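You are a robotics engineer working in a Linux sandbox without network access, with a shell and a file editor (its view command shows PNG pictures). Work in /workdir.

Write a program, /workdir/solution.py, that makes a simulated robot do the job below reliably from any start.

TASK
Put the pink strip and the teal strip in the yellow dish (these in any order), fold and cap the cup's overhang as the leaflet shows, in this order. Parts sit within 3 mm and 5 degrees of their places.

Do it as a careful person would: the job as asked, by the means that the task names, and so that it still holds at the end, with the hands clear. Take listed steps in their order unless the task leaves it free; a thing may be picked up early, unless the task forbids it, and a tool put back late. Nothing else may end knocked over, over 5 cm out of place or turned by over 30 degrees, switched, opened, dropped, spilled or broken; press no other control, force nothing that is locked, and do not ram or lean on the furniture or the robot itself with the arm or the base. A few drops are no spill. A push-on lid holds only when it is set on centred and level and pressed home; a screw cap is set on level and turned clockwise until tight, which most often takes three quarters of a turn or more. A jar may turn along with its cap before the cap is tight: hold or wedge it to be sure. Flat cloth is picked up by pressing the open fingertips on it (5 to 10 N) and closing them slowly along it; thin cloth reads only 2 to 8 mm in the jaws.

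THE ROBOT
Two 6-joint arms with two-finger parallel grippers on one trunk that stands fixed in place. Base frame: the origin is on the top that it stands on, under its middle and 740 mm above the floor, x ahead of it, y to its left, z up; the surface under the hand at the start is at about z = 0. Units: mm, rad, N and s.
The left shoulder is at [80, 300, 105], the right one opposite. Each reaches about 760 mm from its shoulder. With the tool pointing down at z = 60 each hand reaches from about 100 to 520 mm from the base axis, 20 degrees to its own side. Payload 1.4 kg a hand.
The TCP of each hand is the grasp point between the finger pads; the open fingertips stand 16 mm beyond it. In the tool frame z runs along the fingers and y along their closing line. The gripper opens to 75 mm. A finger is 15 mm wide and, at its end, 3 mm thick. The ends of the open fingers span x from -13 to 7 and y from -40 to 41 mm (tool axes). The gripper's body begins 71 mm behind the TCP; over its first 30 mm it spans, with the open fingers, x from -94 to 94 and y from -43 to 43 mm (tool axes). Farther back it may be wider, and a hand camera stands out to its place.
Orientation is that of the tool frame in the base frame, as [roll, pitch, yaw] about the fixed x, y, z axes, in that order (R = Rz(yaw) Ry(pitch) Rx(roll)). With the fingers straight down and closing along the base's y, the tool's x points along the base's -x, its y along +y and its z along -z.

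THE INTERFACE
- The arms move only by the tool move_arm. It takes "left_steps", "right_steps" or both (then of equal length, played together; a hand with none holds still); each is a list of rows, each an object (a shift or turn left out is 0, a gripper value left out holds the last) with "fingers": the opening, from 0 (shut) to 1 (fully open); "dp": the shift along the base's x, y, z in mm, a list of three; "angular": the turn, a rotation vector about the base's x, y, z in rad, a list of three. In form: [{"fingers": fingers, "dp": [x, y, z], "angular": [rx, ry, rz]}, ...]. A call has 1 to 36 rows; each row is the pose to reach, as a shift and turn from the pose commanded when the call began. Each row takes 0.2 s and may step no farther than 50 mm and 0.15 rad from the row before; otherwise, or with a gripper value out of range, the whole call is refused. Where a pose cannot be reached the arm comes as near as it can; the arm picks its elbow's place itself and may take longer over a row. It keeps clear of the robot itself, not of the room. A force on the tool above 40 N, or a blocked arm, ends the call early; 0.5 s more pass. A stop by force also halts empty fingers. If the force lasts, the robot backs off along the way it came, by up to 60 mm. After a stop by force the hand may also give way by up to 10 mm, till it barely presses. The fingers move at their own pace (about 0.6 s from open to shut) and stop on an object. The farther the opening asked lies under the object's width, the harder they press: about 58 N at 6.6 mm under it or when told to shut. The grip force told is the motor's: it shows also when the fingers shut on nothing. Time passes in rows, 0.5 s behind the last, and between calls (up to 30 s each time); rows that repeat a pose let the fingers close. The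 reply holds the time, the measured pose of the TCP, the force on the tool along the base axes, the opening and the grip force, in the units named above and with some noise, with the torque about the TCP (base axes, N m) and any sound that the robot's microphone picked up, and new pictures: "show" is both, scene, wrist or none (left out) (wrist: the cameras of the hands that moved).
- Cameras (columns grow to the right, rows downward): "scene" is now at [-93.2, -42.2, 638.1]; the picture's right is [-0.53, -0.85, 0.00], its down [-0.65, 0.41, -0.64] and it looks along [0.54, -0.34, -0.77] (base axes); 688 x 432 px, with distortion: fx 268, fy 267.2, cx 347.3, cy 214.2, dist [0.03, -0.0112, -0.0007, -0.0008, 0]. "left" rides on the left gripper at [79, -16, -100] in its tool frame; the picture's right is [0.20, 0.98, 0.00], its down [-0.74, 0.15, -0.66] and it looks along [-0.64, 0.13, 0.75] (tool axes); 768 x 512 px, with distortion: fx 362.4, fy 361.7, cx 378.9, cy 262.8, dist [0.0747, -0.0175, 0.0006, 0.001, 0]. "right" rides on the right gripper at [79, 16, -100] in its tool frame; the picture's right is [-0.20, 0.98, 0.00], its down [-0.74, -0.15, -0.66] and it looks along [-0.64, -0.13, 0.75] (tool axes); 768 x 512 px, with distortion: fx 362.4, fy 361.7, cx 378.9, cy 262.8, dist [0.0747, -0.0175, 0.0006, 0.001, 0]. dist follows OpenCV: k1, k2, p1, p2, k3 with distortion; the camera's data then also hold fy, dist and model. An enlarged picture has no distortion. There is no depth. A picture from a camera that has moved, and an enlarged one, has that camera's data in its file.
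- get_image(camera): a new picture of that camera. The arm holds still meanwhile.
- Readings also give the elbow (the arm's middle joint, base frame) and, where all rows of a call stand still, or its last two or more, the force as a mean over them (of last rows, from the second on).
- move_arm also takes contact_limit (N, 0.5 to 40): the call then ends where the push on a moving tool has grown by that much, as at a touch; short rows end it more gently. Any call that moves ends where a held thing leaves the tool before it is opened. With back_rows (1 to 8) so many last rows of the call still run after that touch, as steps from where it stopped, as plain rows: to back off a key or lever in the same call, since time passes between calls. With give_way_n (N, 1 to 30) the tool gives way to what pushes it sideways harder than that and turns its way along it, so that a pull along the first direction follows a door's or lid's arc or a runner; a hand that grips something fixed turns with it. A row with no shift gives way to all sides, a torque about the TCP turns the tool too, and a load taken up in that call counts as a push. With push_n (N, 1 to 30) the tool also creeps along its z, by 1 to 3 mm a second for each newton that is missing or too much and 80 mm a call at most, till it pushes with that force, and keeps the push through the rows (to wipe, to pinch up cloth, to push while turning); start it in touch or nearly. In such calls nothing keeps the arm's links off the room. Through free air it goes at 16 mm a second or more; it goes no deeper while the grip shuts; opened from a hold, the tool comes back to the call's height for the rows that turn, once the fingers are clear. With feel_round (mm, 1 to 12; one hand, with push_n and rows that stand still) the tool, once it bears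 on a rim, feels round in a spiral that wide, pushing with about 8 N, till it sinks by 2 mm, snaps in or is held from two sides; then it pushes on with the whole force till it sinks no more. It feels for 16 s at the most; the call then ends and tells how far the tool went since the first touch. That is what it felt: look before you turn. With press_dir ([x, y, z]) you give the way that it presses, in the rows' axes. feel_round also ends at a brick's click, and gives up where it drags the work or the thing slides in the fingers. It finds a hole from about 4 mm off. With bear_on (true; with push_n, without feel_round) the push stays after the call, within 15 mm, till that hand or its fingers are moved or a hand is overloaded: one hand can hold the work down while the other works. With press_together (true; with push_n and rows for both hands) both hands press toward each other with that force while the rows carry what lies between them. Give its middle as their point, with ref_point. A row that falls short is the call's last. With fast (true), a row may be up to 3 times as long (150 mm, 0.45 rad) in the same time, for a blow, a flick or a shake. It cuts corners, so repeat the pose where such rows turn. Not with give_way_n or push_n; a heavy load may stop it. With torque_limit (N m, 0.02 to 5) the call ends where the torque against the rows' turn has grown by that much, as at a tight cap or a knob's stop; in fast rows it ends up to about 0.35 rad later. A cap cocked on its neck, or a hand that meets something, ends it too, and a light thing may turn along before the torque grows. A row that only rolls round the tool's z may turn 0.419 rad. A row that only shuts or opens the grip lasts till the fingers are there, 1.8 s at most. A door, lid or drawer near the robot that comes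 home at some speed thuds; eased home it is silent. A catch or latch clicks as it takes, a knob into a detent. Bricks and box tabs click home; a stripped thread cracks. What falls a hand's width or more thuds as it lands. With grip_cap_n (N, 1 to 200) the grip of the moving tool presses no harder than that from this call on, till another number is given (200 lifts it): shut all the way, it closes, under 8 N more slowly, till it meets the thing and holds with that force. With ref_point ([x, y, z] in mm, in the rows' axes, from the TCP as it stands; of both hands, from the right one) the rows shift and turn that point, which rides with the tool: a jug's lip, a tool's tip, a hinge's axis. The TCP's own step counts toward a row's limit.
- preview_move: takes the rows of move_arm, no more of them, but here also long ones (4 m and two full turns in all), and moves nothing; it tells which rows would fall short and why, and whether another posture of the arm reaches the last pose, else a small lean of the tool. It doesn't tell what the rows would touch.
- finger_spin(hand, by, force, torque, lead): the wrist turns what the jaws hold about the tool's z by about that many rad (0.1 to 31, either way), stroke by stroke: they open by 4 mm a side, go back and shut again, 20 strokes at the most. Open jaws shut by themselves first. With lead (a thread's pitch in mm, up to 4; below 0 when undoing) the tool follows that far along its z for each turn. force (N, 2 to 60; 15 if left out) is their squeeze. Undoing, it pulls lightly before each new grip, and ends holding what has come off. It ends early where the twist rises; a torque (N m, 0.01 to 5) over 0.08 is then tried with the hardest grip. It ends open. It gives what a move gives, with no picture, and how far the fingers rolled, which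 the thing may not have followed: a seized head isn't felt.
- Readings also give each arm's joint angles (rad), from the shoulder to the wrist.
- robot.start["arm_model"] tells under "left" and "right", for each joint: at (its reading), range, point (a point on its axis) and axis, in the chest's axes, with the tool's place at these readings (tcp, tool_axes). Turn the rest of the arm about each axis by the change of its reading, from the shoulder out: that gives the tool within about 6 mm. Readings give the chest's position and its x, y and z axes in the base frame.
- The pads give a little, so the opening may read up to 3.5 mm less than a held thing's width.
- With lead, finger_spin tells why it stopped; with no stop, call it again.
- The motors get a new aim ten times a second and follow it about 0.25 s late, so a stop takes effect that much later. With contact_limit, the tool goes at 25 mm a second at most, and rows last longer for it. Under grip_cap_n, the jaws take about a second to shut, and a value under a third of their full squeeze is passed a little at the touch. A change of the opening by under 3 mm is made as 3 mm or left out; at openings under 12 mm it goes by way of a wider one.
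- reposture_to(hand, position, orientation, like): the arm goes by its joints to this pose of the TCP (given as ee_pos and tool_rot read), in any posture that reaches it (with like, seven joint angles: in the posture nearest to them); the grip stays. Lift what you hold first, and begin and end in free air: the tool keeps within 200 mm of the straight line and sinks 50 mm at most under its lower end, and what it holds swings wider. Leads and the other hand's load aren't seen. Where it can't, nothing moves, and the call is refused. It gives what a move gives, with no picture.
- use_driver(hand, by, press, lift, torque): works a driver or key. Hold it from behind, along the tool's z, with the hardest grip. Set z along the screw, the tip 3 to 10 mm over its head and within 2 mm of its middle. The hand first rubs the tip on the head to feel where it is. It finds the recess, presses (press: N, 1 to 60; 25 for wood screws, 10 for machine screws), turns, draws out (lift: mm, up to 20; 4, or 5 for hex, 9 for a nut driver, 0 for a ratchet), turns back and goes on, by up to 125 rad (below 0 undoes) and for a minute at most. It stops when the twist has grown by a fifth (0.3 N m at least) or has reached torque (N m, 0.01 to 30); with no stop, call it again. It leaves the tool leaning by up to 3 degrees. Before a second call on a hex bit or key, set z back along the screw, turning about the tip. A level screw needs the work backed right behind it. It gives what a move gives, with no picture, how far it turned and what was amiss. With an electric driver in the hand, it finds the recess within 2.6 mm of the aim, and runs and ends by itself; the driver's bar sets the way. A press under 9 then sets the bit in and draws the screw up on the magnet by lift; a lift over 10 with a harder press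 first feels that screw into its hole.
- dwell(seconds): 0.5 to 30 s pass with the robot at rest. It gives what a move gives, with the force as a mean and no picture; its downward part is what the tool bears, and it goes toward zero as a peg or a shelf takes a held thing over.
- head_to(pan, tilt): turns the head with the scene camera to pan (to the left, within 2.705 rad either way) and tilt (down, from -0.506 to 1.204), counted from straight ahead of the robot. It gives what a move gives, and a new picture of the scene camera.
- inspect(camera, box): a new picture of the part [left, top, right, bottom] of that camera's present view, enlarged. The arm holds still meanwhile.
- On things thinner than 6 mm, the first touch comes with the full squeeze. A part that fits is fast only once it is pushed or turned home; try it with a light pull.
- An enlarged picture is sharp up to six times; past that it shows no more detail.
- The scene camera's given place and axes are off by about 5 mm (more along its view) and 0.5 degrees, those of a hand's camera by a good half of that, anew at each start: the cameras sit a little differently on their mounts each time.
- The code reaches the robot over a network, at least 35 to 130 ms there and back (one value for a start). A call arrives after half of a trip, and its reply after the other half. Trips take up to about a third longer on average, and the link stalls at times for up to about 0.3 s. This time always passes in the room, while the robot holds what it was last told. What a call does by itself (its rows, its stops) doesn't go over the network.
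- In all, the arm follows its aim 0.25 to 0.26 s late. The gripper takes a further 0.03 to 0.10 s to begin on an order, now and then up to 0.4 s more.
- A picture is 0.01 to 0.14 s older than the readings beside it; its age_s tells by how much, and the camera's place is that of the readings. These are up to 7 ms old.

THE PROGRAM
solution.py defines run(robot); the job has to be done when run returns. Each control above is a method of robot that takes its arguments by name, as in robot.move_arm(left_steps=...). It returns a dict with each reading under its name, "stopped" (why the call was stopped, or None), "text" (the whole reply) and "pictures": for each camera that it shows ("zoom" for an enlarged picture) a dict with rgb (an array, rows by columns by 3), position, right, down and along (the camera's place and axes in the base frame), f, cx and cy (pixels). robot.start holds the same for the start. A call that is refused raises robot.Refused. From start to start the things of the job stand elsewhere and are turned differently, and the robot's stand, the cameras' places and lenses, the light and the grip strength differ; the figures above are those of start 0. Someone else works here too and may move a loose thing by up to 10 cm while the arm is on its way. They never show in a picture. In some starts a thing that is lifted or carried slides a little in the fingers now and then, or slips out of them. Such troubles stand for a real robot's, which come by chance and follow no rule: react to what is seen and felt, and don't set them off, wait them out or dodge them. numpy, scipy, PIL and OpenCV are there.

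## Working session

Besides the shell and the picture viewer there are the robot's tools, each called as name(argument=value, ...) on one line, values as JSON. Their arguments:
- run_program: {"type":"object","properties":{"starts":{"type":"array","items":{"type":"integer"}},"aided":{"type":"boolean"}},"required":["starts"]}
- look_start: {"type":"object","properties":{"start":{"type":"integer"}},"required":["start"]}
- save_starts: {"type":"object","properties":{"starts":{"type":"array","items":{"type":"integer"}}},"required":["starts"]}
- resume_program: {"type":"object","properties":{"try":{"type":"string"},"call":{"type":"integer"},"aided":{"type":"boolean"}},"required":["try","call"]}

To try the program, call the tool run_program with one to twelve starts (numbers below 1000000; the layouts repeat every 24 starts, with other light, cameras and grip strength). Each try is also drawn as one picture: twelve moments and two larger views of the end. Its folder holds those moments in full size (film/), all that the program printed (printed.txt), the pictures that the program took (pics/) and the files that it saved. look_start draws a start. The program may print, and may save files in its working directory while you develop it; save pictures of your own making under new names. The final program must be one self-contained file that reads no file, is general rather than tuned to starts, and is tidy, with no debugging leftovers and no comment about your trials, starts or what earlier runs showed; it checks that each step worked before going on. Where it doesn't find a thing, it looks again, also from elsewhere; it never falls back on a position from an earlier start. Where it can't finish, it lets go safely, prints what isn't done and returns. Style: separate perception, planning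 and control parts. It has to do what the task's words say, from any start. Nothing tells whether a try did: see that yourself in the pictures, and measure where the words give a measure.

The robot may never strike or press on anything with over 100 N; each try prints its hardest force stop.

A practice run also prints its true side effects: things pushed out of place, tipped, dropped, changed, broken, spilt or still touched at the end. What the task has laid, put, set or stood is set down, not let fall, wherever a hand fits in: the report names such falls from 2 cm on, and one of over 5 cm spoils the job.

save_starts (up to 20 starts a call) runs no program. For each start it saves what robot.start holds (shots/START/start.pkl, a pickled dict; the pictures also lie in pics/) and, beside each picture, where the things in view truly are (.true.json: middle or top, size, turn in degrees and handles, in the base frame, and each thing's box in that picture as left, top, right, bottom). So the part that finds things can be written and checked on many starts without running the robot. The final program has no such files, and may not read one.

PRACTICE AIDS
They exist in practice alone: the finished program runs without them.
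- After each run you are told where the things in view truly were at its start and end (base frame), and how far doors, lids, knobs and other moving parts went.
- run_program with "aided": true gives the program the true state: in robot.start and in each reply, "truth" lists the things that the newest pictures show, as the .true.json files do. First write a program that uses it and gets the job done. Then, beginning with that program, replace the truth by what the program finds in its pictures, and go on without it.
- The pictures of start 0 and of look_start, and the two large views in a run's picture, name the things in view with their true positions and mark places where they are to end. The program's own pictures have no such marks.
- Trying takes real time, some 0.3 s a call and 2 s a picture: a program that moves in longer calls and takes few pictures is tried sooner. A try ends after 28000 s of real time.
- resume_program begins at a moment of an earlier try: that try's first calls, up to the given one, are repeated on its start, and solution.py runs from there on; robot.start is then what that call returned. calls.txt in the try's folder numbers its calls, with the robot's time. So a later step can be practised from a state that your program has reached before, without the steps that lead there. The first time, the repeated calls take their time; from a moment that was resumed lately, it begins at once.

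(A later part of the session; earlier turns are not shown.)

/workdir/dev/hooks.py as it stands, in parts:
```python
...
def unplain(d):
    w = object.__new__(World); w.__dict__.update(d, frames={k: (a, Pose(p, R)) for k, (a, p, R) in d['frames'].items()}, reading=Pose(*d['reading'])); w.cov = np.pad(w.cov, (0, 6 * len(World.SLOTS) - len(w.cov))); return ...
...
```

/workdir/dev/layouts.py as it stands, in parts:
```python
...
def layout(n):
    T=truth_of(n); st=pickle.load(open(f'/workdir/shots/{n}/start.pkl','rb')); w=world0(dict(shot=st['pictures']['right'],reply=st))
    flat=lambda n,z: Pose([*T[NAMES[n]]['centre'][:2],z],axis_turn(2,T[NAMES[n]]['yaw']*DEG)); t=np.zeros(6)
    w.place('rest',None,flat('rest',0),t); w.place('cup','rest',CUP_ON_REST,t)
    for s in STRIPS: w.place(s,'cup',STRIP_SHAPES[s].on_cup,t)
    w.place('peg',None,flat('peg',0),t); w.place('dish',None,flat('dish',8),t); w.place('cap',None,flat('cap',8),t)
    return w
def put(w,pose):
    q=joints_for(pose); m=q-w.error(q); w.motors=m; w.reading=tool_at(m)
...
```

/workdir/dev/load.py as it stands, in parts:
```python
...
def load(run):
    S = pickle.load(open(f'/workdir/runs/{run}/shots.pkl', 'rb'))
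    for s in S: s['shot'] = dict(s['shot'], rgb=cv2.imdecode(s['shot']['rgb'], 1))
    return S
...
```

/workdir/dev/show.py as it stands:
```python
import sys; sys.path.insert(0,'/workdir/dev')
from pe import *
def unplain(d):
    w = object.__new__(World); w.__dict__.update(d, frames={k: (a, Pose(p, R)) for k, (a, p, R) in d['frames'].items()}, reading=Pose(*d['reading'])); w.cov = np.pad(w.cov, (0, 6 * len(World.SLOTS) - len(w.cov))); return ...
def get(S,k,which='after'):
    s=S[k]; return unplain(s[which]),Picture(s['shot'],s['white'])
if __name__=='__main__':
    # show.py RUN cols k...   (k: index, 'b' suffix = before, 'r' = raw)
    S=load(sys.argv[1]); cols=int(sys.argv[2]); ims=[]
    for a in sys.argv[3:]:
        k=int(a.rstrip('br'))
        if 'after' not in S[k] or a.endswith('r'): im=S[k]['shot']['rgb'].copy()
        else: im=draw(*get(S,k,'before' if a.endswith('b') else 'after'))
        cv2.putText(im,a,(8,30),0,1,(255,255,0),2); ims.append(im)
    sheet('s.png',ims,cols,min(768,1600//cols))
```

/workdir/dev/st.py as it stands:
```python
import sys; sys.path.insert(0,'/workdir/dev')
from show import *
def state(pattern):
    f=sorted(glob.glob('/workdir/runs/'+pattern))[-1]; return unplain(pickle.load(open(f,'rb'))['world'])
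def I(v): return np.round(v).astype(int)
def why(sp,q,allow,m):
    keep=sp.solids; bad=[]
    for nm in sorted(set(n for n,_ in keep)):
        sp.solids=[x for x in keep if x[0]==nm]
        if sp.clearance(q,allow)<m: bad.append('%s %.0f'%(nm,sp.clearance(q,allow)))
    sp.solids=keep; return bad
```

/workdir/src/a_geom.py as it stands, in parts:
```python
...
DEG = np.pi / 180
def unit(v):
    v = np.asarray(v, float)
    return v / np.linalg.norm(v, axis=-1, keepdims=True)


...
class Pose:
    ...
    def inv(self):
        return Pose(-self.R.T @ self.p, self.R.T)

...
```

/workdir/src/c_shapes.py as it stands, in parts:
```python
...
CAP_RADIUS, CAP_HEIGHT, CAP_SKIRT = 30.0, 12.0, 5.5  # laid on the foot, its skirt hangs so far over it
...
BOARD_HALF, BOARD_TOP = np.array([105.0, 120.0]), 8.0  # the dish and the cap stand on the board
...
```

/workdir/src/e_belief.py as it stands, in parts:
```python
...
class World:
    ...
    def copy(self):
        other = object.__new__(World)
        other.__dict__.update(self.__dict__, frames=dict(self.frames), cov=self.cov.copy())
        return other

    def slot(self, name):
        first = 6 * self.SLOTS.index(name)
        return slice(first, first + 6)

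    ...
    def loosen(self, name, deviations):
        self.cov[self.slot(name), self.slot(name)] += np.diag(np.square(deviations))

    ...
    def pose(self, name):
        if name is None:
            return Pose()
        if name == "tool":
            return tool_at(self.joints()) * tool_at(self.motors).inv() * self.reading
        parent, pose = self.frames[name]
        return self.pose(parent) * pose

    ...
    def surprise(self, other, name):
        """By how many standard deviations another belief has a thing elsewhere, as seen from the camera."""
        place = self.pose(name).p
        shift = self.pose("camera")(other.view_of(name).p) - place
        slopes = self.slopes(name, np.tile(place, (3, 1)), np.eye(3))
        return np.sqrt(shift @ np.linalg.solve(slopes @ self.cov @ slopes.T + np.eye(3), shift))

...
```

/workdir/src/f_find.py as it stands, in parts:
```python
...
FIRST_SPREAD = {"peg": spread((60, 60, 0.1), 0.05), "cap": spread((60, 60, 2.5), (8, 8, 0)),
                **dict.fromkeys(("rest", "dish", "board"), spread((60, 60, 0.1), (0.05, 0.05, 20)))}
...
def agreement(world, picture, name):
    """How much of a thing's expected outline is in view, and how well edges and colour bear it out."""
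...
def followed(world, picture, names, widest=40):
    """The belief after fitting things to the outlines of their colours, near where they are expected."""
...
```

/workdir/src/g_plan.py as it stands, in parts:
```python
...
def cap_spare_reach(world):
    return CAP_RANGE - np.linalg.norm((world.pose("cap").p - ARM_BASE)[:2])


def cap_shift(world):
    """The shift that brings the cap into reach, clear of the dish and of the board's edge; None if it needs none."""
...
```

View /workdir/view/s.png

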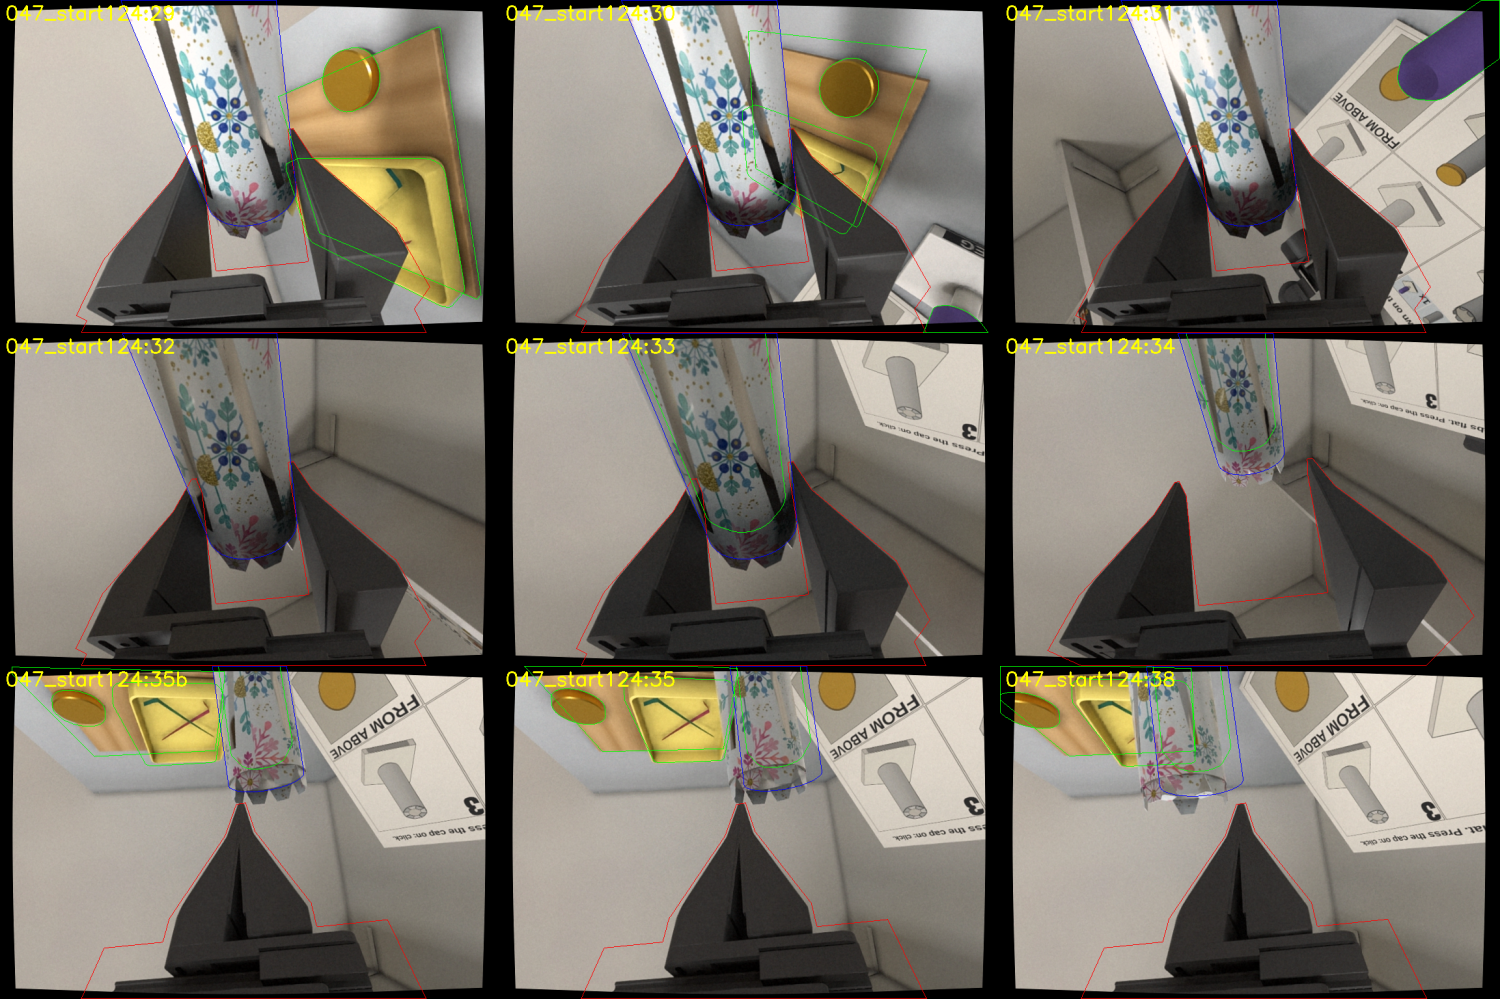

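```bash
cd /workdir && cat src/e_belief.py
```

```text
# ================================================================ perception: what is where

# A joint lies off its motor's reading by a fixed offset, by its sag, and by a play that changes as it moves.
OFFSET_SPREAD = np.array([0, 1.3, 1.2, 1.5, 1.3, 2.5]) * DEG
SAG = np.array([0, 0.55, 0.3, 0.9, 0, 0]) * DEG
PLAY_SPREAD = np.array([0.37, 0.22, 0.45, 0.35, 0.5, 0.4]) * DEG
MOUNT_SPREAD = np.r_[2.2, 2.2, 3.8, np.full(3, 0.35 * DEG)]


def spread(shift, turn):
    """Standard deviations along and about a frame's axes, from mm and degrees."""
    return np.r_[np.broadcast_to(shift, 3), np.broadcast_to(turn, 3) * DEG]


def levers(q):
    """How much of the arm's weight hangs on each joint, roughly from 0 to 1."""
    upper, fore, wrist, tool = link_frames(q)
    out = [(point - upper.p) @ heading(q[0]) for point in (fore.p, wrist.p, tool((-44, 0, -110)))]
    return np.array([0, (out[1] + out[2]) / 1000, (out[1] + out[2] - 2 * out[0]) / 600, (out[2] - out[1]) / 130, 0, 0])


class World:
    """A Kalman filter over the arm's joint errors and the poses of its camera and of the things.

    Each frame hangs on a parent (None for the table, or "tool"); its error is a twist along its own axes.
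    """

    SLOTS = ("offsets", "play", "camera", "rest", "cup", "pink", "teal", "peg", "dish", "cap", "board")

    def __init__(self, mount):
        self.offsets, self.play = np.zeros(6), np.zeros(6)
        self.frames = {}
        self.cup_print = None
        self.cov = np.diag(np.r_[OFFSET_SPREAD, PLAY_SPREAD, np.zeros(6 * len(self.SLOTS) - 12)] ** 2)
        self.motors, self.reading, self.opening = None, None, FULL_OPENING
        self.place("camera", "tool", mount, MOUNT_SPREAD)

    def copy(self):
        other = object.__new__(World)
        other.__dict__.update(self.__dict__, frames=dict(self.frames), cov=self.cov.copy())
        return other

    def slot(self, name):
        first = 6 * self.SLOTS.index(name)
        return slice(first, first + 6)

    def things(self):
        return [name for name in self.frames if name != "camera"]

    def chain(self, name):
        """A frame and all that it hangs on."""
        return [] if name is None else ["tool"] if name == "tool" else [name] + self.chain(self.frames[name][0])

    def riders(self, name):
        """The things that hang on a frame."""
        return [other for other in self.things() if name in self.chain(other)[1:]]

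    def place(self, name, parent, pose, deviations):
        self.frames[name] = parent, pose
        self.cov[self.slot(name)] = self.cov[:, self.slot(name)] = 0
        self.loosen(name, deviations)

    def rehang(self, name, parent, deviations):
        self.place(name, parent, self.pose(parent).inv() * self.pose(name), deviations)

    def loosen(self, name, deviations):
        self.cov[self.slot(name), self.slot(name)] += np.diag(np.square(deviations))

    def forget(self, name):
        for other in self.riders(name) + [name]:
            self.frames.pop(other, None)

    def follow(self, motors, reading, opening):
        """Take in new readings. The farther the joints moved, the less is known of their play."""
        if self.motors is not None:
            kept, play = np.exp(-np.sqrt(np.linalg.norm(motors - self.motors) / 0.8)), self.slot("play")
            self.play = self.play * kept
            self.cov[play] *= kept
            self.cov[:, play] *= kept
            self.loosen("play", PLAY_SPREAD * np.sqrt(1 - kept ** 2))
        self.motors, self.reading, self.opening = motors, reading, opening

    def error(self, q):
        return self.offsets + self.play + SAG * levers(q)

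    def joints(self):
        return self.motors + self.error(self.motors)

    def pose(self, name):
        if name is None:
            return Pose()
        if name == "tool":
            return tool_at(self.joints()) * tool_at(self.motors).inv() * self.reading
        parent, pose = self.frames[name]
        return self.pose(parent) * pose

    def view_of(self, name):
        return self.pose("camera").inv() * self.pose(name)

    def seen_from_camera(self, name):
        """The pieces of a thing, or of the hand, in the camera's frame. Those of a strip behind the cup are left out."""
        view = self.view_of(name)
        pieces = [view(piece) for piece in (hand_pieces(self.opening) if name == "tool" else PIECES[name])]
        if name in STRIPS and self.frames[name][0] == "cup":
            cup = self.view_of("cup").inv()
            middles = cup([piece.mean(axis=0) for piece in pieces])
            facing = (unit(middles * [1, 1, 0]) * unit(cup.p - middles)).sum(axis=1)
            return [piece for k, piece in enumerate(pieces) if k == 0 or facing[k] > 0.2]
        return pieces

    def corrected(self, change):
        other = self.copy()
        other.change = change
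        other.offsets, other.play = self.offsets + change[:6], self.play + change[6:12]
        other.frames = {name: (parent, pose.nudged(change[self.slot(name)])) for name, (parent, pose) in self.frames.items()}
        return other

    def slopes(self, name, points, directions):
        """How far points of a thing move along directions, as the camera sees it, with each error."""
        slopes = np.zeros((len(points), len(self.cov)))
        for sign, frames in ((1, self.chain(name)), (-1, self.chain("camera"))):
            for frame in frames:
                if frame == "tool":
                    moves = np.array([(directions * np.cross(axis, points - point)).sum(axis=1)
                                      for point, axis in zip(*joint_axes(self.joints()))]).T
                    slopes[:, :12] += sign * np.c_[moves, moves]
                else:
                    pose = self.pose(frame)
                    slopes[:, self.slot(frame)] += sign * np.c_[directions @ pose.R, np.cross(points - pose.p, directions) @ pose.R]
        return slopes

    def pixel_slopes(self, picture, name, points, across):
        """How far points of a thing (in the camera's frame) move along directions in the picture with each error."""
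        depth = np.maximum(points[:, 2:], 10)
        sideways = across * picture.K[[0, 1], [0, 1]] / depth
        directions = np.c_[sideways, -(sideways * points[:, :2] / depth).sum(axis=1)]
        camera = self.pose("camera")
        return self.slopes(name, camera(points), directions @ camera.R.T)

    def outline_misfit(self, picture, name, pixels):
        """How far pixels lie outside a thing's outline, and how each error changes that."""
        distance, normal, source = nearest_on_outline(picture, self.seen_from_camera(name), pixels)
        return distance, -self.pixel_slopes(picture, name, source, normal)

    def mark_misfit(self, picture, name, marks, pixels):
        """How far marks on a thing show from the given pixels, and how each error changes that."""
        points = self.view_of(name)(marks)
        across = np.tile(np.eye(2), (len(points), 1))
        return (picture.pixels(points) - pixels).ravel(), self.pixel_slopes(picture, name, points.repeat(2, axis=0), across)

    def doubt(self, slopes):
        """The standard deviation of quantities with these slopes."""
        return np.sqrt(np.maximum(((slopes @ self.cov) * slopes).sum(axis=1), 0))

    def surprise(self, other, name):
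        """By how many standard deviations another belief has a thing elsewhere, as seen from the camera."""
        place = self.pose(name).p
        shift = self.pose("camera")(other.view_of(name).p) - place
        slopes = self.slopes(name, np.tile(place, (3, 1)), np.eye(3))
        return np.sqrt(shift @ np.linalg.solve(slopes @ self.cov @ slopes.T + np.eye(3), shift))

    def fitted(self, misfit, widest, noise, count, start=None):
        """The belief that makes misfit(belief) small, stray measurements aside, beginning at the belief start.

        As neighbouring measurements err alike, all of them together weigh no more than count do.
        """
        size = len(self.cov)
        world, change = (self, np.zeros(size)) if start in (None, self) else (start, start.change)
        first_gate = np.clip(2.5 * self.doubt(misfit(world)[1]) + 3, 4, widest)
        for progress in (0, 0, 0.2, 0.4, 0.6, 0.8, 1, 1):
            distance, slopes = misfit(world)
            gate = first_gate ** (1 - progress) * (3.3 * noise) ** progress
            weight = np.maximum(1 - (distance / gate) ** 2, 0) ** 2
            weight *= min(1, count / max(weight.sum(), 1)) / (0.8 * noise + 0.06 * gate) ** 2
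            cov = np.linalg.solve(np.eye(size) + self.cov @ (slopes.T * weight) @ slopes, self.cov)
            change = cov @ (slopes.T * weight) @ (slopes @ change - distance)
            world = self.corrected(change)
        world.cov = (cov + cov.T) / 2
        return world
```

```bash
cd /workdir && cat src/g_plan.py
```

```text
# ================================================================ planning: reach, clearance, routes

# In the tool frame, from the camera to the free part of its picture: with empty fingers, and past a held cup.
SIGHT, SIGHT_PAST_CUP = unit([[-0.42, -0.07, 0.9], [-0.42, 0.33, 0.85]])
HEIGHTS = {"peg": 195.0, "rest": 105.0, "dish": 45.0}
FREE = 1000.0  # an allowance for what the fingers are meant to touch


def short_of(wanted, values, softness=0.7):
    """By how much values fall short of what is wanted, with a rounded onset."""
    return np.logaddexp(0, (wanted - values) / softness) * softness


def strains(q):
    """They grow from 0 to 1 as joints come near their stops, and as the elbow straightens."""
    return short_of(1, np.minimum(q - JOINT_LOW, JOINT_HIGH - q) / [0.2, 0.2, 0.4, 0.15, 0.2, 0.25], 0.1)


class Space:
    """Where the arm can go, for one belief about the world and one opening of the fingers."""

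    def __init__(self, world, opening):
        self.world = world
        self.fingers = finger_spheres(opening)
        held, tool = world.riders("tool"), world.pose("tool").inv()
        for name in held:
            spheres = LOAD_SPHERES[name]
            self.fingers = np.vstack([self.fingers, np.c_[(tool * world.pose(name))(spheres[:, :3]), spheres[:, 3]]])
        poses = {name: world.pose(name) for name in world.things() if name not in held}
        self.solids = [(name, solid) for name, pose in poses.items() for solid in solids_of(name, pose)]
        self.solids += [("table", Solid(Pose(), (-2000, -2000, -500), (2000, 2000, 0))),
                        ("trunk", cylinder(Pose(), 60, 0, 110)), ("mast", cylinder(Pose(), 40, 0, 800))]
        if "dish" in poses and "board" not in poses:
            self.solids.append(("board", cylinder(Pose(poses["dish"].p * [1, 1, 0]), 205, 0, BOARD_TOP)))
        # The arm keeps to its own side of the table, and above all that it has not found yet.
        left = max([pose.p[1] + 60 for pose in poses.values()] + [-10])
        self.solids.append(("left", Solid(Pose((0, left, 0), axis_turn(0, -0.3)), (-2000, 0, -500), (2000, 900, 2000))))
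        unseen = max([height for name, height in HEIGHTS.items() if name not in poses] + [0])
        if unseen:
            self.solids.append(("unseen", Solid(Pose(), (140, -2000, 0), (2000, 2000, unseen))))

    def joints(self, tool):
        """The joint angles for this tool pose, or None where the motors cannot take them."""
        q = joints_for(tool)
        if q is not None:
            motors = q - self.world.error(q)
            if np.all(motors >= JOINT_LOW) and np.all(motors <= JOINT_HIGH):
                return q
        return None

    def gaps(self, q, allow=()):
        """The gaps between the arm and each solid. For the fingers and their load, allow adds to the gaps to some things."""
        upper, fore, wrist, tool = link_frames(q)
        groups = ((fore, FOREARM_SPHERES), (wrist, WRIST_SPHERES), (tool, PALM_SPHERES), (tool, self.fingers))
        points = np.vstack([frame(spheres[:, :3]) for frame, spheres in groups])
        radii = np.concatenate([spheres[:, 3] for _, spheres in groups])
        hand, fingers = len(FOREARM_SPHERES) + len(WRIST_SPHERES), len(points) - len(self.fingers)
        own = (cylinder(Pose(ARM_BASE), 55, 0, 145), cylinder(upper, 42, 0, UPPER_ARM[2]))
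        least = [(solid.distance(points[hand:]) - radii[hand:]).min() for solid in own]
        for name, solid in self.solids:
            gaps = solid.distance(points) - radii
            gaps[fingers:] += dict(allow).get(name, 0)
            least.append(gaps.min())
        return np.array(least)

    def clearance(self, q, allow=()):
        return self.gaps(q, allow).min()

    def feasible(self, options, margin, allow=()):
        """Of options (cost, tool poses, anything else), those that are in reach and clear, the cheapest first."""
        reached = []
        for option in options:
            joints = list(itertools.takewhile(lambda q: q is not None, map(self.joints, option[1])))
            if len(joints) == len(option[1]):
                cost = option[0] + max((strains(q - self.world.error(q)) ** 2).sum() for q in joints)
                reached.append((cost + 0.05 * np.linalg.norm(joints[0] - self.world.joints()), joints, option))
        for _, joints, option in sorted(reached, key=lambda entry: entry[0]):
            if all(self.clearance(q, allow) > margin for q in joints):
                yield option

    def best(self, seeds, faults, margin, allow=()):
        """The clear tool pose with the least faults, searched from seeds of joint angles; None if none is clear."""
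        def all_faults(q):
            return np.r_[faults(tool_at(q)), 4 * strains(q - error), 3 * short_of(margin, self.gaps(q, allow))]

        error = self.world.error(seeds[0])
        low, high = JOINT_LOW + error + 0.02, JOINT_HIGH + error - 0.02
        fits = [least_squares(all_faults, np.clip(q, low, high), bounds=(low, high), diff_step=1e-4, ftol=1e-3, max_nfev=50) for q in seeds]
        clear = [fit for fit in fits if self.clearance(fit.x, allow) > margin - 1.5]
        return tool_at(min(clear, key=lambda fit: fit.cost).x) if clear else None

    def route(self, goal, margin=22.0):
        """Joint angles that lead from here to the goal with clearance; None if no way is found."""
        start = self.world.joints()
        ends = [(tool_at(q).p, self.gaps(q) - 1) for q in (start, goal)]

        def free(a, b):
            shift, turn = tool_at(a).gap(tool_at(b))
            count = 2 + int(shift / 15 + turn / 0.1)
            for t in (np.arange(1, count + 1) * 0.618) % 1:
                q = a + t * (b - a)
                needed = np.min([gaps + 0.25 * np.linalg.norm(tool_at(q).p - p) for p, gaps in ends], axis=0)
                if np.any(self.gaps(q) < np.minimum(needed, margin)):
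                    return False
            return True

        if free(start, goal):
            return [start, goal]
        random, routes = np.random.default_rng(0), []
        for scale in np.linspace(0.1, 0.8, 1500):
            shares = np.sort(random.random(random.integers(1, 3)))
            detour = scale * (random.normal(size=6) * [0.5, 0.5, 0.5, 0.8, 0.5, 0.5] + [0, -0.6, 0, 0, 0, 0])
            vias = [start + share * (goal - start) + detour for share in shares]
            if all(self.joints(tool_at(q)) is not None for q in vias):
                routes.append([start, *vias, goal])
        weights = np.array([2, 2, 1.5, 1, 1, 0.5])
        routes.sort(key=lambda route: np.linalg.norm(np.diff(route, axis=0) * weights, axis=1).sum())
        return next((route for route in routes if all(free(a, b) for a, b in zip(route, route[1:]))), None)

    def viewpoints(self, target, distance):
        """Tool poses from which the camera looks down on a point, the best first."""
        here, options = self.world.joints(), []
        sight = SIGHT_PAST_CUP if "cup" in self.world.riders("tool") else SIGHT
        for turn, lean, roll in itertools.product(degrees(-60, 60, 30), degrees(-15, 60, 15), degrees(-100, 100, 25)):
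            axes = tool_axes(bearing(target) + turn, lean, roll)
            slant = np.arccos(-(axes @ sight)[2])
            for share in (1, 0.8, 1.25) if slant < 65 * DEG else ():
                pose = placing(CAMERA_AT + share * distance * sight, target, axes)
                options.append((slant + 2 * abs(share - 1) + 0.1 * abs(roll - here[5]), [pose]))
        for _, (pose,) in self.feasible(options, 25):
            line = np.linspace(pose(CAMERA_AT), target, 24)[:-6]
            if all(solid.distance(line).min() > 20 for name, solid in self.solids if name in ("peg", "cup")):
                yield pose


# ================================================================ planning: grasps and placements

STRIP_OPENING, CAP_OPENING = 22.0, 72.0
CAP_FORCES = (17, 22, 28)
CAP_RANGE = 672  # so far from the arm's base the fingers can take the cap
CUP_WAY = np.linspace(PEG_TOP + CUP_HALF + 25, CUP_ON_PEG - 20, 9)  # heights on the way down
CAP_WAY = (FOOT_HEIGHT + 20, FOOT_HEIGHT - CAP_HEIGHT)


def backed(pose, distance):
    """A tool pose drawn back along its fingers."""
    return pose * Pose((0, 0, -distance))


def raised(pose, height):
    """A tool pose lifted from the shoulder alone, which takes no more reach."""
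    return tool_at(joints_for(pose) - [0, height / np.linalg.norm(pose.p - ARM_BASE), 0, 0, 0, 0])


def strip_in_dish(world, name, tool):
    """For the points of a held strip, with the tool at this pose: their gaps to the dish's walls and to its floor."""
    points = (world.pose("dish").inv() * tool * world.frames[name][1])(STRIP_SHAPES[name].spine)
    return (DISH_HALF - np.abs(points[:, :2])).ravel(), points[:, 2] - DISH_FLOOR - STRIP_WIDTH / 2


def strip_place(space, name, near=None):
    """The tool's pose that has a held strip low and well inside the dish; None if there is none."""
    def faults(tool):
        walls, floor = strip_in_dish(space.world, name, tool)
        return np.r_[0.4 * floor[2:].mean(), 4 * short_of(1, floor), 0.2 * short_of(30, walls), 2 * short_of(14, walls)]

    swing = bearing(space.world.pose("dish").p)
    seeds = [joints_for(near)] if near else corners([swing], [0.9], [0.9], (0.4, 0.9), (1.0, 1.6, 2.2), (-1.1, 0, 1.1))
    tool = space.best(seeds, faults, 4, {"board": 4})
    walls, floor = strip_in_dish(space.world, name, tool or Pose())
    return tool if walls.min() > 9 and floor.mean() < 40 else None


def strip_holds(space, name):
    """Grasps of a strip's tail, in the strip's frame, that lie square on its faces."""
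    strip, options = space.world.pose(name), []
    for flip, swing, tip in itertools.product((0, np.pi), degrees(-70, 70, 5), degrees(-4, 4, 4)):
        grasp = placing(np.array([-1.0, 0, 9]), (0, 0, 11.5), axis_turn(0, tip) @ axis_turn(1, np.pi + swing) @ axis_turn(2, flip))
        tool = strip * grasp
        options.append((0.5 * swing ** 2 + 8 * abs(tip), [backed(tool, 35), tool, tool.shifted(30 * UP)], grasp))
    return (grasp for _, _, grasp in space.feasible(options, 8, {name: FREE, "cup": 6}))


def over_peg(world, hold, turn, height):
    """The tool's pose when a thing, held at the pose hold, stands upright in line with the peg at this height."""
    peg = world.pose("peg").p
    facing = hold.R.T @ UP
    spin = bearing(peg) + turn - np.arctan2(facing[1], facing[0])
    return Pose(peg + height * UP, axis_turn(2, spin)) * hold.inv()


def turn_at_peg(space, hold, heights):
    """The direction from which a thing, held at the pose hold, can be brought over the peg at all these heights."""
    options = [(abs(turn), [over_peg(space.world, hold, turn, height) for height in heights], turn) for turn in degrees(-40, 40, 10)]
    return next((turn for _, _, turn in space.feasible(options, 8, {**dict.fromkeys(("peg", "cup", "cap"), FREE), "table": 40, "board": 40})), None)


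def peg_views(space, turn):
    """Poses near the peg with the held cup rolled aside, so that the camera sees past it."""
    q = joints_for(over_peg(space.world, space.world.frames["cup"][1], turn, PEG_TOP + 55))
    options = []
    for roll, dip, back in itertools.product(degrees(-75, 75, 150), degrees(0, 20, 10), (20, 45, 70)):
        tool = tool_at(q + [0, 0, 0, 0, 0, roll])
        tool = Pose(tool.p - back * heading(q[0]), rot(dip * heading(q[0] + np.pi / 2)) @ tool.R)
        options.append((back / 100 - dip, [tool]))
    return (pose for _, (pose,) in space.feasible(options, 20))


def cup_holds(space):
    """Grasps round the cup, in its frame, with which it can also be set on the peg. They lie near its foot if it has to serve as a rake."""
    cup, options = space.world.pose("cup"), []
    top = cup.R.T @ UP
    middle = np.array([0, 0, 22]) if cap_spare_reach(space.world) > 15 else 60 * UP + 4 * top
    for lean, round_, z in itertools.product(degrees(0, 25, 5), degrees(-20, 20, 5), (0, 6, -6)):
        axes = axis_turn(2, np.arctan2(top[1], top[0]) + round_) @ axis_turn(1, -np.pi / 2 - lean) @ axis_turn(2, np.pi)
        grasp = Pose(middle + z * UP, axes)
        tool = cup * grasp
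        options.append((abs(lean - 15 * DEG) + 2 * abs(round_) + abs(z) / 50, [backed(tool, 55), tool, tool.shifted(30 * UP)], grasp))
    for _, _, grasp in space.feasible(options, 8, {"cup": FREE, "rest": 5}):
        if turn_at_peg(space, grasp.inv(), CUP_WAY) is not None:
            yield grasp


# The fingertip's way over a tab: distance from the cup's axis, and height over its foot.
TAB_STROKE = ((38, 22), (38, 9), (26, 9), (19, 7), (17, 3), (17, -4), (17, -4), (17, -4), (17, 22))


def tab_stroke(cup, angle, axes, deeper=0.0):
    """Tool poses that push one tab over and press it flat with the closed fingertips."""
    return [placing(FINGERTIP, cup(r * heading(angle) + (CUP_HALF + h - deeper * (h < 5)) * UP), axes) for r, h in TAB_STROKE]


def folding_axes(space):
    """The most upright tool axes with which all tabs are in reach."""
    cup, options = space.world.pose("cup"), []
    for lean in degrees(30, 60, 2.5):
        axes = tool_axes(bearing(cup.p), lean)
        options.append((lean, [tab_stroke(cup, angle, axes)[0].shifted(10 * UP) for angle in TAB_ANGLES], axes))
    return next((axes for _, _, axes in space.feasible(options, 3)), None)


def cap_seated(world):
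    """Whether the cap lies over the cup's foot, centred and level."""
    cap = world.pose("cup").inv() * world.pose("cap")
    return np.linalg.norm(cap.p[:2]) < 5 and abs(cap.p[2] - CUP_HALF + CAP_SKIRT) < 4.5 and cap.R[2, 2] > np.cos(7 * DEG)


def cap_press(space):
    """The most upright tool pose with the closed fingertips on the middle of the cap, from which it can press hard."""
    top, options = space.world.pose("cap")(CAP_HEIGHT * UP), []
    for lean in degrees(25, 60, 2.5):
        tool = placing(FINGERTIP, top, tool_axes(bearing(top), lean))
        q = joints_for(tool)
        if q is not None and space.joints(tool_at(bearing_down(q, max(CAP_FORCES)))) is not None:
            options.append((lean, [tool.shifted(25 * UP), tool]))
    return next((tool for _, (_, tool) in space.feasible(options, 3, {"cap": FREE, "cup": FREE})), None)


def cap_holds(space):
    """Grasps across the cap, in its frame, with which it can also be set on the cup."""
    cap, options = space.world.pose("cap"), []
    level = Pose(cap.p, turn_onto(UP, cap.R[:, 2]))
    for turn, lean in itertools.product(degrees(-50, 50, 10), degrees(20, 60, 2)):
        tool = level * placing(FINGERTIP, (0, 0, 1.5), tool_axes(bearing(cap.p) + turn, lean))
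        if joints_for(tool) is not None:
            options.append((abs(turn) / 2 + abs(lean - 44 * DEG), [raised(tool, 30), tool], cap.inv() * tool))
    for _, _, grasp in space.feasible(options, 2, {"cap": FREE, "board": 9, "table": 2}):
        if turn_at_peg(space, grasp.inv(), (CAP_WAY[0] + 20, CAP_WAY[1])) is not None:
            yield grasp


def cap_spare_reach(world):
    return CAP_RANGE - np.linalg.norm((world.pose("cap").p - ARM_BASE)[:2])


def cap_shift(world):
    """The shift that brings the cap into reach, clear of the dish and of the board's edge; None if it needs none."""
    cap, spare = world.pose("cap").p, cap_spare_reach(world)
    board, dish = (Solid(world.pose(name), (*-half, -500), (*half, 500)) for name, half in (("board", BOARD_HALF), ("dish", DISH_HALF)))
    beside = board.distance(cap[None])[0]
    if spare > 0 and not 25 < beside < 45:
        return None
    turns = degrees(-30, 30, 5)
    shifts = np.array([min(spare - 25, -35) / np.cos(turn) * heading(bearing(cap) + turn) for turn in turns])
    room = board.distance(cap + shifts) - 20 if beside > 20 else -board.distance(cap + shifts)
    return shifts[np.argmin(short_of(35, room) + 2 * short_of(55, dish.distance(cap + shifts)) + 10 * np.abs(turns))]


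def rake_way(space, shift, deeper):
    """Tool poses that lower the held cup's mouth behind the cap and draw it along by a shift; None if there are none."""
    cap, hold, options = space.world.pose("cap").p, space.world.frames["cup"][1], []
    beside = np.max(np.abs(space.world.pose("board").inv()(cap)[:2]) - BOARD_HALF) > 20
    facing, pull = hold.R.T @ UP, unit(shift)
    upright = Pose((CUP_RADIUS, 0, CUP_HALF), axis_turn(2, -np.arctan2(facing[1], facing[0])))  # it stands on the near point of its rim
    for turn, tilt, gap in itertools.product(degrees(-10, 10, 5), degrees(0, 35, 5), (18, 13, 8)):
        ahead = bearing(cap) + turn
        mouth = np.r_[cap[:2], (0 if beside else BOARD_TOP) - deeper] - (CAP_RADIUS + CUP_RADIUS + gap) * pull
        tool = Pose(mouth - CUP_RADIUS * heading(ahead), axis_turn(2, ahead) @ axis_turn(1, -tilt)) * upright * hold.inv()
        if joints_for(tool) is not None:
            end = tool.shifted(shift + gap * pull)
            options.append((2 * abs(turn) + tilt - gap / 20, [raised(tool, 45), tool, end, raised(end.shifted(-10 * pull), 45)]))
    return next((way for _, way in space.feasible(options, 8, dict.fromkeys(("cap", "board", "table"), FREE))), None)
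```

```bash
cd /workdir && export PYTHONPATH=$PYTHONPATH:dev && cat dev/layouts.py | head -40; cat > exp/t_rake3.py <<'EOF'
from st import *
import layouts
w0=state('047_start124/state_put_cup*')
for n in range(24):
    w=w0.copy(); L=layouts.layout(n)
    try:
        layouts.put(w,L)
    except Exception as e:
        print(n,e); break
    sp=cap_spare_reach(w)
    if sp>25: continue
    sh=cap_shift(w) if 'board' in w.frames else 'nb'
    cap=w.pose('cap').p
    if sh is None or isinstance(sh,str): print(n,'spare',I(sp),sh); continue
    pull=unit(sh); b=w.pose('board').inv()
    print(n,'spare',I(sp),'shift',I(sh),I(np.linalg.norm(sh)),'rim inside board by',[I((BOARD_HALF-np.abs(b(cap-(CAP_RADIUS+g)*pull)[:2])).min()) for g in (18,13,8)])
EOF
python exp/t_rake3.py
```

```text
import sys; sys.path.insert(0,'/workdir/dev')
from pe import *
import json,time
def truth_of(s):
    T = {}
    for f in glob.glob(f'/workdir/shots/{s}/pics/*.true.json'):
        t = json.load(open(f)); t = t if isinstance(t, list) else t.get('things', t)
        T.update({k['name']: k for k in t})
    if s==7: T['yellow dish']=dict(centre=[730,-130,23],yaw=-10)
    if s==12: T['yellow dish']=dict(centre=[680,-125,23],yaw=-5)
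    return T
def layout(n):
    T=truth_of(n); st=pickle.load(open(f'/workdir/shots/{n}/start.pkl','rb')); w=world0(dict(shot=st['pictures']['right'],reply=st))
    flat=lambda n,z: Pose([*T[NAMES[n]]['centre'][:2],z],axis_turn(2,T[NAMES[n]]['yaw']*DEG)); t=np.zeros(6)
    w.place('rest',None,flat('rest',0),t); w.place('cup','rest',CUP_ON_REST,t)
    for s in STRIPS: w.place(s,'cup',STRIP_SHAPES[s].on_cup,t)
    w.place('peg',None,flat('peg',0),t); w.place('dish',None,flat('dish',8),t); w.place('cap',None,flat('cap',8),t)
    return w
def put(w,pose):
    q=joints_for(pose); m=q-w.error(q); w.motors=m; w.reading=tool_at(m)
def I(v): return np.round(v).astype(int)
0 'World' object has no attribute 'p'
```

```bash
cd /workdir && cat src/h_control.py; cat exp/all.py; cat build.sh
```

```text
# ================================================================ control

LEAST_WIDTH = {"pink": 0.2, "teal": 0.2, "cup": 45, "cap": 45}  # what the jaws read while they hold a thing
GRASP_SPREAD = {"cup": spread(1.5, 1.5), "cap": spread((0.5, 0.5, 1), (1.5, 1.5, 0)), **dict.fromkeys(STRIPS, spread((1.5, 0.5, 1.5), (3, 5, 3)))}


class GiveUp(Exception):
    """The job cannot go on."""


class Dropped(Exception):
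    """The thing in hand is gone."""


def reading_of(reply):
    return Pose(reply["right_ee_pos"], Rotation.from_euler("xyz", reply["right_tool_rot"]).as_matrix())


class Arm:
    """The right arm and its camera. Poses given to it are true poses, as far as the world is known."""

    def __init__(self, robot):
        self.robot = robot
        shot = robot.start["pictures"]["right"]
        self.aim = reading_of(robot.start)  # the pose last commanded
        self.lead = Pose()  # from the reading to the command, in free air
        axes = Rotation.from_matrix(np.array([shot["right"], shot["down"], shot["along"]]).T).as_matrix()
        self.world = World(self.aim.inv() * Pose(shot["position"], axes))
        self.sounds = []
        self.load, self.source = None, None  # the thing in hand, and the tool's pose at which it was taken
        self.take(robot.start)

    def take(self, reply):
        self.reply = reply
        self.sounds += re.findall("click|snap", reply["text"])
        motors = np.array(reply["right_joint angles"])[[0, 1, 3, 4, 5, 6]]
        self.world.follow(motors, reading_of(reply), reply["right_gripper_width"])

    @property
    def tool(self):
        return self.world.pose("tool")

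    def command_for(self, q):
        pose = tool_at(q - self.world.error(q))
        return Pose(pose.p + self.lead.p, self.lead.R @ pose.R)

    def play(self, commands, opening=None, step=30.0, **options):
        """Run through commanded poses. False if the arm was stopped on the way."""
        poses = [self.aim]
        for command in commands:
            begin = poses[-1]
            shift, turn = begin.gap(command)
            ends = [joints_for(pose) for pose in (begin, command)]
            swing = 0 if any(q is None for q in ends) else np.abs(ends[1] - ends[0]).max()
            count = 1 + int(max(shift / step, turn / 0.12, swing / 0.13))
            poses += [begin.towards(command, (k + 1) / count) for k in range(count)]
        for first in range(1, len(poses), 36):
            part = poses[first:first + 36]
            rows = [{"dp": (pose.p - self.aim.p).tolist(), "angular": rotvec(pose.R @ self.aim.R.T).tolist()} for pose in part]
            if opening is not None:
                rows[0]["fingers"] = opening / FULL_OPENING
            self.take(self.robot.move_arm(right_steps=rows, **options))
            if self.reply["stopped"] or "out of reach" in self.reply["text"]:
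                self.aim, self.lead = self.world.reading, Pose()
                self.check_load()
                return False
            self.aim = part[-1]
            self.check_load()
        return True

    def check_load(self):
        if self.load and self.world.opening < LEAST_WIDTH[self.load]:
            raise Dropped

    def note_lead(self):
        """Learn how far from their command the soft joints come to rest. Small changes are mostly chance."""
        reading = self.world.reading
        lead = Pose(self.aim.p - reading.p, self.aim.R @ reading.R.T)
        change = self.lead.gap(lead)[0]
        self.lead = self.lead.towards(lead, change ** 2 / (change ** 2 + 2.5 ** 2))

    def slide(self, poses, opening=None, step=12.0, **options):
        """Go straight from pose to pose."""
        joints = [joints_for(pose) for pose in poses]
        return all(q is not None for q in joints) and self.play([self.command_for(q) for q in joints + joints[-1:]], opening, step, **options)

    def settle(self, pose, within=2.0, **options):
        """Go straight to a pose in free air, and make up for it where the arm comes to rest beside it."""
        lead = self.lead
        for _ in range(4):
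            if not self.slide([pose], **options):
                return False
            self.note_lead()
            if self.lead.gap(lead)[0] > 7:  # something is in the way
                self.lead = lead
                return False
            if self.tool.gap(pose)[0] < within:
                return True
        return self.tool.gap(pose)[0] < within + 3

    def travel(self, pose, space, opening=None):
        """Go to a pose on a clear route."""
        goal = space.joints(pose)
        route = None if goal is None else space.route(goal)
        if route is None:
            return False
        commands = []
        for a, b in zip(route, route[1:]):
            shift, turn = tool_at(a).gap(tool_at(b))
            count = 1 + int(max(shift / 22, turn / 0.09, np.abs(b - a).max() / 0.08))
            shares = np.arange(1, count + 3) / (count + 2)
            eased = (shares + np.sin(shares * np.pi / 2) ** 2) / 2
            commands += [self.command_for(a + t * (b - a)) for t in eased]
        arrived = self.play(commands + commands[-1:], opening, step=45)
        if arrived:
            self.note_lead()
        return arrived

    def grip(self, opening, **options):
        """Set the fingers and tell the gap that they come to."""
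        self.play([self.aim] * 4, opening, **options)
        return self.world.opening

    def press(self, pose, force):
        """Press straight down with the fingertips at this pose, and ease off again."""
        q = joints_for(pose)
        self.play([self.command_for(bearing_down(q, share * force)) for share in (0, 0.5, 1, 1, 1, 1, 0.5, 0)], step=5)

    def seize(self, name, point, squeeze):
        """Shut the fingers on a thing, which brings a point of it between them. False if they do not meet it."""
        self.grip(0, grip_cap_n=squeeze)
        if self.world.opening >= LEAST_WIDTH[name]:
            self.load, self.source = name, self.tool
            hold = self.tool.inv() * self.world.pose(name)
            self.world.place(name, "tool", hold.shifted(-hold(point) * [0, 1, 0]), GRASP_SPREAD[name])
        return self.load is not None

    def release(self, opening):
        self.load = None
        self.grip(opening)

    def shoot(self):
        return self.robot.get_image(camera="right")["pictures"]["right"]
@guarded
def run(robot):
    job = begin(robot, STATE); first = globals().get('FIRST', 0)
    steps = [job.survey, *[lambda n=n: job.move(n, job.pick_strip, job.put_strip) for n in STRIPS], lambda: job.move("cup", job.pick_cup, job.put_cup), job.fold_tabs, lambda: job.move("cap", job.pick_cap, job.put_cap)]
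    try:
        for s in steps[first:]: s()
    finally: job.withdraw()
    say('DONE'); print('done')
#!/bin/bash
# usage: build.sh [exp/x.py [runs/NNN_startS/state_TAG.pkl]]   (no argument: the final program)
cd /workdir
if [ -z "$1" ]; then cat src/*.py > solution.py; else cat src/*.py dev/hooks.py $1 > solution.py
python3 - "$2" >> solution.py <<'PY'
import sys,base64,zlib,pickle
if sys.argv[1]:
    b=open(sys.argv[1],'rb').read(); print('STATE =',base64.b64encode(zlib.compress(b))); print('resume at call',pickle.loads(b)['n'],file=sys.stderr)
else: print('STATE = None')
PY
fi
python3 -m py_compile solution.py
```

```bash
cd /workdir && export PYTHONPATH=$PYTHONPATH:dev && cat > exp/t_rake3.py <<'EOF'
from st import *
import re
done={}
for f in sorted(glob.glob('/workdir/runs/0[34]*/state_put_cup*')):
    run=f.split('/')[-2]; n=int(run.split('start')[1])%24
    try: w=unplain(pickle.load(open(f,'rb'))['world'])
    except Exception as e: continue
    if 'board' not in w.frames or len(w.cov)!=66: continue
    done[n]=(run,w)
for n,(run,w) in sorted(done.items()):
    sp=cap_spare_reach(w); sh=cap_shift(w); cap=w.pose('cap').p
    if sh is None: print(n,run,'spare',I(sp),sh); continue
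    pull=unit(sh); b=w.pose('board').inv()
    print(n,run,'spare',I(sp),'shift',I(sh),I(np.linalg.norm(sh)),'rim inside board by',[int((BOARD_HALF-np.abs(b(cap-(CAP_RADIUS+g)*pull)[:2])).min()) for g in (18,13,8)])
import layouts
print([(n,int(cap_spare_reach(layouts.layout(n)))) for n in range(24) if n not in (0,)])
EOF
python exp/t_rake3.py; for r in runs/04[2-7]*; do if grep -q "rake_cap" $r/log.txt 2>/dev/null; then echo $r $(sed -n '/> rake_cap/,/> fold_tabs/p' $r/log.txt | grep -c "examine cap"); fi; done | tr '\n' ';'
```

```text
4 047_start124 spare -1 shift [-35  20   0] 40 rim inside board by [-12, -9, -6]
12 047_start132 spare -25 shift [-51  27   0] 57 rim inside board by [-33, -30, -26]
17 047_start137 spare -45 shift [-71  13   0] 72 rim inside board by [-34, -29, -24]
[(1, 22), (2, 139), (3, -17), (4, -2), (5, 115), (6, 91), (7, 77), (8, -73), (9, -72), (10, 114), (11, -29), (12, -23), (13, -32), (14, 77), (15, 98), (16, -23), (17, -49), (18, 125), (19, -16), (20, -84), (21, 45), (22, 33), (23, -17)]
runs/044_start20 1;runs/045_start20 2;runs/046_start104 2;runs/046_start105 2;runs/046_start107 2;runs/046_start108 2;runs/046_start109 2;runs/046_start111 0;runs/046_start113 4;runs/046_start114 0;runs/046_start115 2;runs/046_start99 2;runs/047_start124 2;runs/047_start132 2;runs/047_start137 3;
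```

```bash
cd /workdir && export PYTHONPATH=$PYTHONPATH:dev && cat dev/hooks.py | cut -c1-200; cat > exp/t_sur.py <<'EOF'
from st import *
S=load('047_start124')
w,p=get(S,35,'before')
fit=followed(w,p,['dish']); print('sur',w.surprise(fit,'dish'),agreement(fit,p,'dish'),I(fit.change[:12]/DEG*10),I(fit.change[w.slot('dish')][:3]))
loose=w.copy(); loose.loosen('dish',FIRST_SPREAD['dish']/3); loose=followed(loose,p,['dish']); print(agreement(loose,p,'dish'),I(loose.change[:12]/DEG*10),I(loose.change[w.slot('dish')][:3]))
EOF
python exp/t_sur.py
```

```text
# ---- dev hooks
import pickle, time, traceback, json
LOG = open('log.txt', 'w'); SHOTS = []; TRUTH = {}
def say(*a): print(*a, file=LOG, flush=True)
np.set_printoptions(precision=1, suppress=True, linewidth=200)
NAMES = {'rest': 'wooden cup rest', 'peg': 'purple cup peg', 'dish': 'yellow dish', 'cap': 'gold foot cap', 'cup': 'slim cup', 'board': 'small pine board'}
def plain(w): return dict(w.__dict__, frames={k: (a, p.p, p.R) for k, (a, p) in w.frames.items()}, reading=(w.reading.p, w.reading.R), cov=w.cov.copy())
def unplain(d):
    w = object.__new__(World); w.__dict__.update(d, frames={k: (a, Pose(p, R)) for k, (a, p, R) in d['frames'].items()}, reading=Pose(*d['reading'])); w.cov = np.pad(w.cov, (0, 6 * len(World.SLOTS) - 
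class Spy:
    def __init__(s, robot, n=0):
        s.robot = robot; s.start = robot.start; s.Refused = robot.Refused; s.n = n; s.last = robot.start; s.keep(robot.start)
    def keep(s, r):
        if 'right_ee_pos' in r: s.last = r
        for t in r.get('truth', []): TRUTH[t['name']] = t
        if 'right' in r.get('pictures', {}):
            SHOTS.append(dict(n=s.n, shot=r['pictures']['right'], reply={k: v for k, v in s.last.items() if k != 'pictures'}, truth=dict(TRUTH), seen=[t['name'] for t in r.get('truth', [])]))
    def __getattr__(s, name):
        f = getattr(s.robot, name)
        def call(**kw):
            r = f(**kw); s.n += 1; s.keep(r)
            extra = [l for l in r['text'].splitlines() if not l.startswith(('left_', 'right_', 'chest', 'time_s', 'head pan', 'right joints allow'))]
            if name == 'move_arm' and JOB: a = JOB[0].arm.aim; row = kw['right_steps'][-1]; c = Pose(a.p + row['dp'], rot(row['angular']) @ a.R); rd = reading_of(r); qc = joints_for(c); extra.insert(0
            if name != 'get_image': say('      #%d t%.0f r%d p %s w %.1f/%.0f F %s %s' % (s.n, r['time_s'], len(kw.get('right_steps', [])), np.array(r['right_ee_pos']), r['right_gripper_width'], r['ri
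            return r
        return call
def save_shots():
    for s in SHOTS:
        s['shot'] = dict(s['shot'], rgb=cv2.imencode('.jpg', s['shot']['rgb'], [1, 98, cv2.IMWRITE_JPEG_SAMPLING_FACTOR, cv2.IMWRITE_JPEG_SAMPLING_FACTOR_444])[1])
    pickle.dump(SHOTS, open('shots.pkl', 'wb'))
_observed = observed
def observed(world, picture, wanted=None):
    before = plain(world); w, seen, missed = _observed(world, picture, wanted); k = len(SHOTS) - 1
    SHOTS[k]['before'] = before; SHOTS[k]['after'] = plain(w); SHOTS[k]['white'] = JOB[0].white; o = ''
    for n in w.things():
        if n in seen:
            if n in world.frames:
                a, b = (x.pose('tool').inv() * x.pose(n) for x in (world, w)); d, t = a.gap(b); o += ' %s(%.1f,%.1f)' % (n, d, t / DEG)
            else: o += ' %s(new)' % n
            if n in NAMES and NAMES[n] in SHOTS[k]['seen']: o += str((w.pose(n)((0, 0, 6 * (n == 'cap'))) - TRUTH[NAMES[n]]['centre'])[:3 if n in ('cap', 'cup') else 2].round())
    say('    pic %d #%d%s %s' % (k, SHOTS[k]['n'], o, 'MISSED %s' % missed if missed else ''))
    return w, seen, missed
JOB = []; DEPTH = [0]
def traced(cls, name):
    f = getattr(cls, name)
    def g(s, *a, **k):
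        say(' ' * DEPTH[0] + '>', name, *[x for x in a if isinstance(x, (str, int, float))]); DEPTH[0] += 1
        try: r = f(s, *a, **k)
        finally: DEPTH[0] -= 1
        if r is False: say(' ' * DEPTH[0] + '<', name, 'False')
        return r
    setattr(cls, name, g)
for _n, _f in list(vars(Job).items()):
    if callable(_f) and _n not in ('__init__', 'look', 'view', 'learn_print'): traced(Job, _n)
def saving(name):
    f = getattr(Job, name)
    def g(s, *a, **k):
        checkpoint(s, '%s_%s_%d' % (name, a[0] if a and isinstance(a[0], str) else '', s.arm.robot.n)); return f(s, *a, **k)
    setattr(Job, name, g)
for _n in list(vars(Job)):
    if _n.startswith(('pick_', 'put_', 'fold_tabs')): saving(_n)
def checkpoint(job, tag):
    a = job.arm; say('CHECKPOINT', tag, a.robot.n)
    pickle.dump(dict(n=a.robot.n, world=plain(job.world), aim=(a.aim.p, a.aim.R), lead=(a.lead.p, a.lead.R), white=job.white, reply={k: v for k, v in a.reply.items() if k != 'pictures'},
                     extra={k: (v.p, v.R) if isinstance(v, Pose) else v for k, v in vars(job).items() if k not in ('arm', 'white', 'picture')}), open('state_%s.pkl' % tag, 'wb'))
def begin(robot, blob=None):
    if blob is None: job = Job(Spy(robot))
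    else:
        import base64, zlib
        d = pickle.loads(zlib.decompress(base64.b64decode(blob))); job = object.__new__(Job); a = job.arm = object.__new__(Arm); job.white = d['white']; job.__dict__.update(d['extra'])
        a.robot = Spy(robot, d['n']); a.robot.last = d['reply']; a.world = unplain(d['world']); a.aim = Pose(*d['aim']); a.lead = Pose(*d['lead']); a.sounds = []; a.load = next((n for n in a.world.thi
    JOB[:] = [job]; return job
def guarded(f):
    def run(robot):
        try: f(robot)
        except GiveUp as e: say('GIVEUP', e); print('Not done:', e)
        except Exception: say(traceback.format_exc()); print('EXC', traceback.format_exc()[-300:])
        finally: save_shots(); say('END', json.dumps(TRUTH))
    return run
sur 3.741375907070019 (np.float64(0.8625860103890868), np.float64(0.9318681318681319)) [  0   0   0   1   0  -3  -8   6  -3  -2   7 -14] [-1  2  0]
(np.float64(0.6604180749325452), np.float64(1.0)) [ 0  0  0  0  0  0 -1  0  0  0  1  0] [-7 15  0]
```

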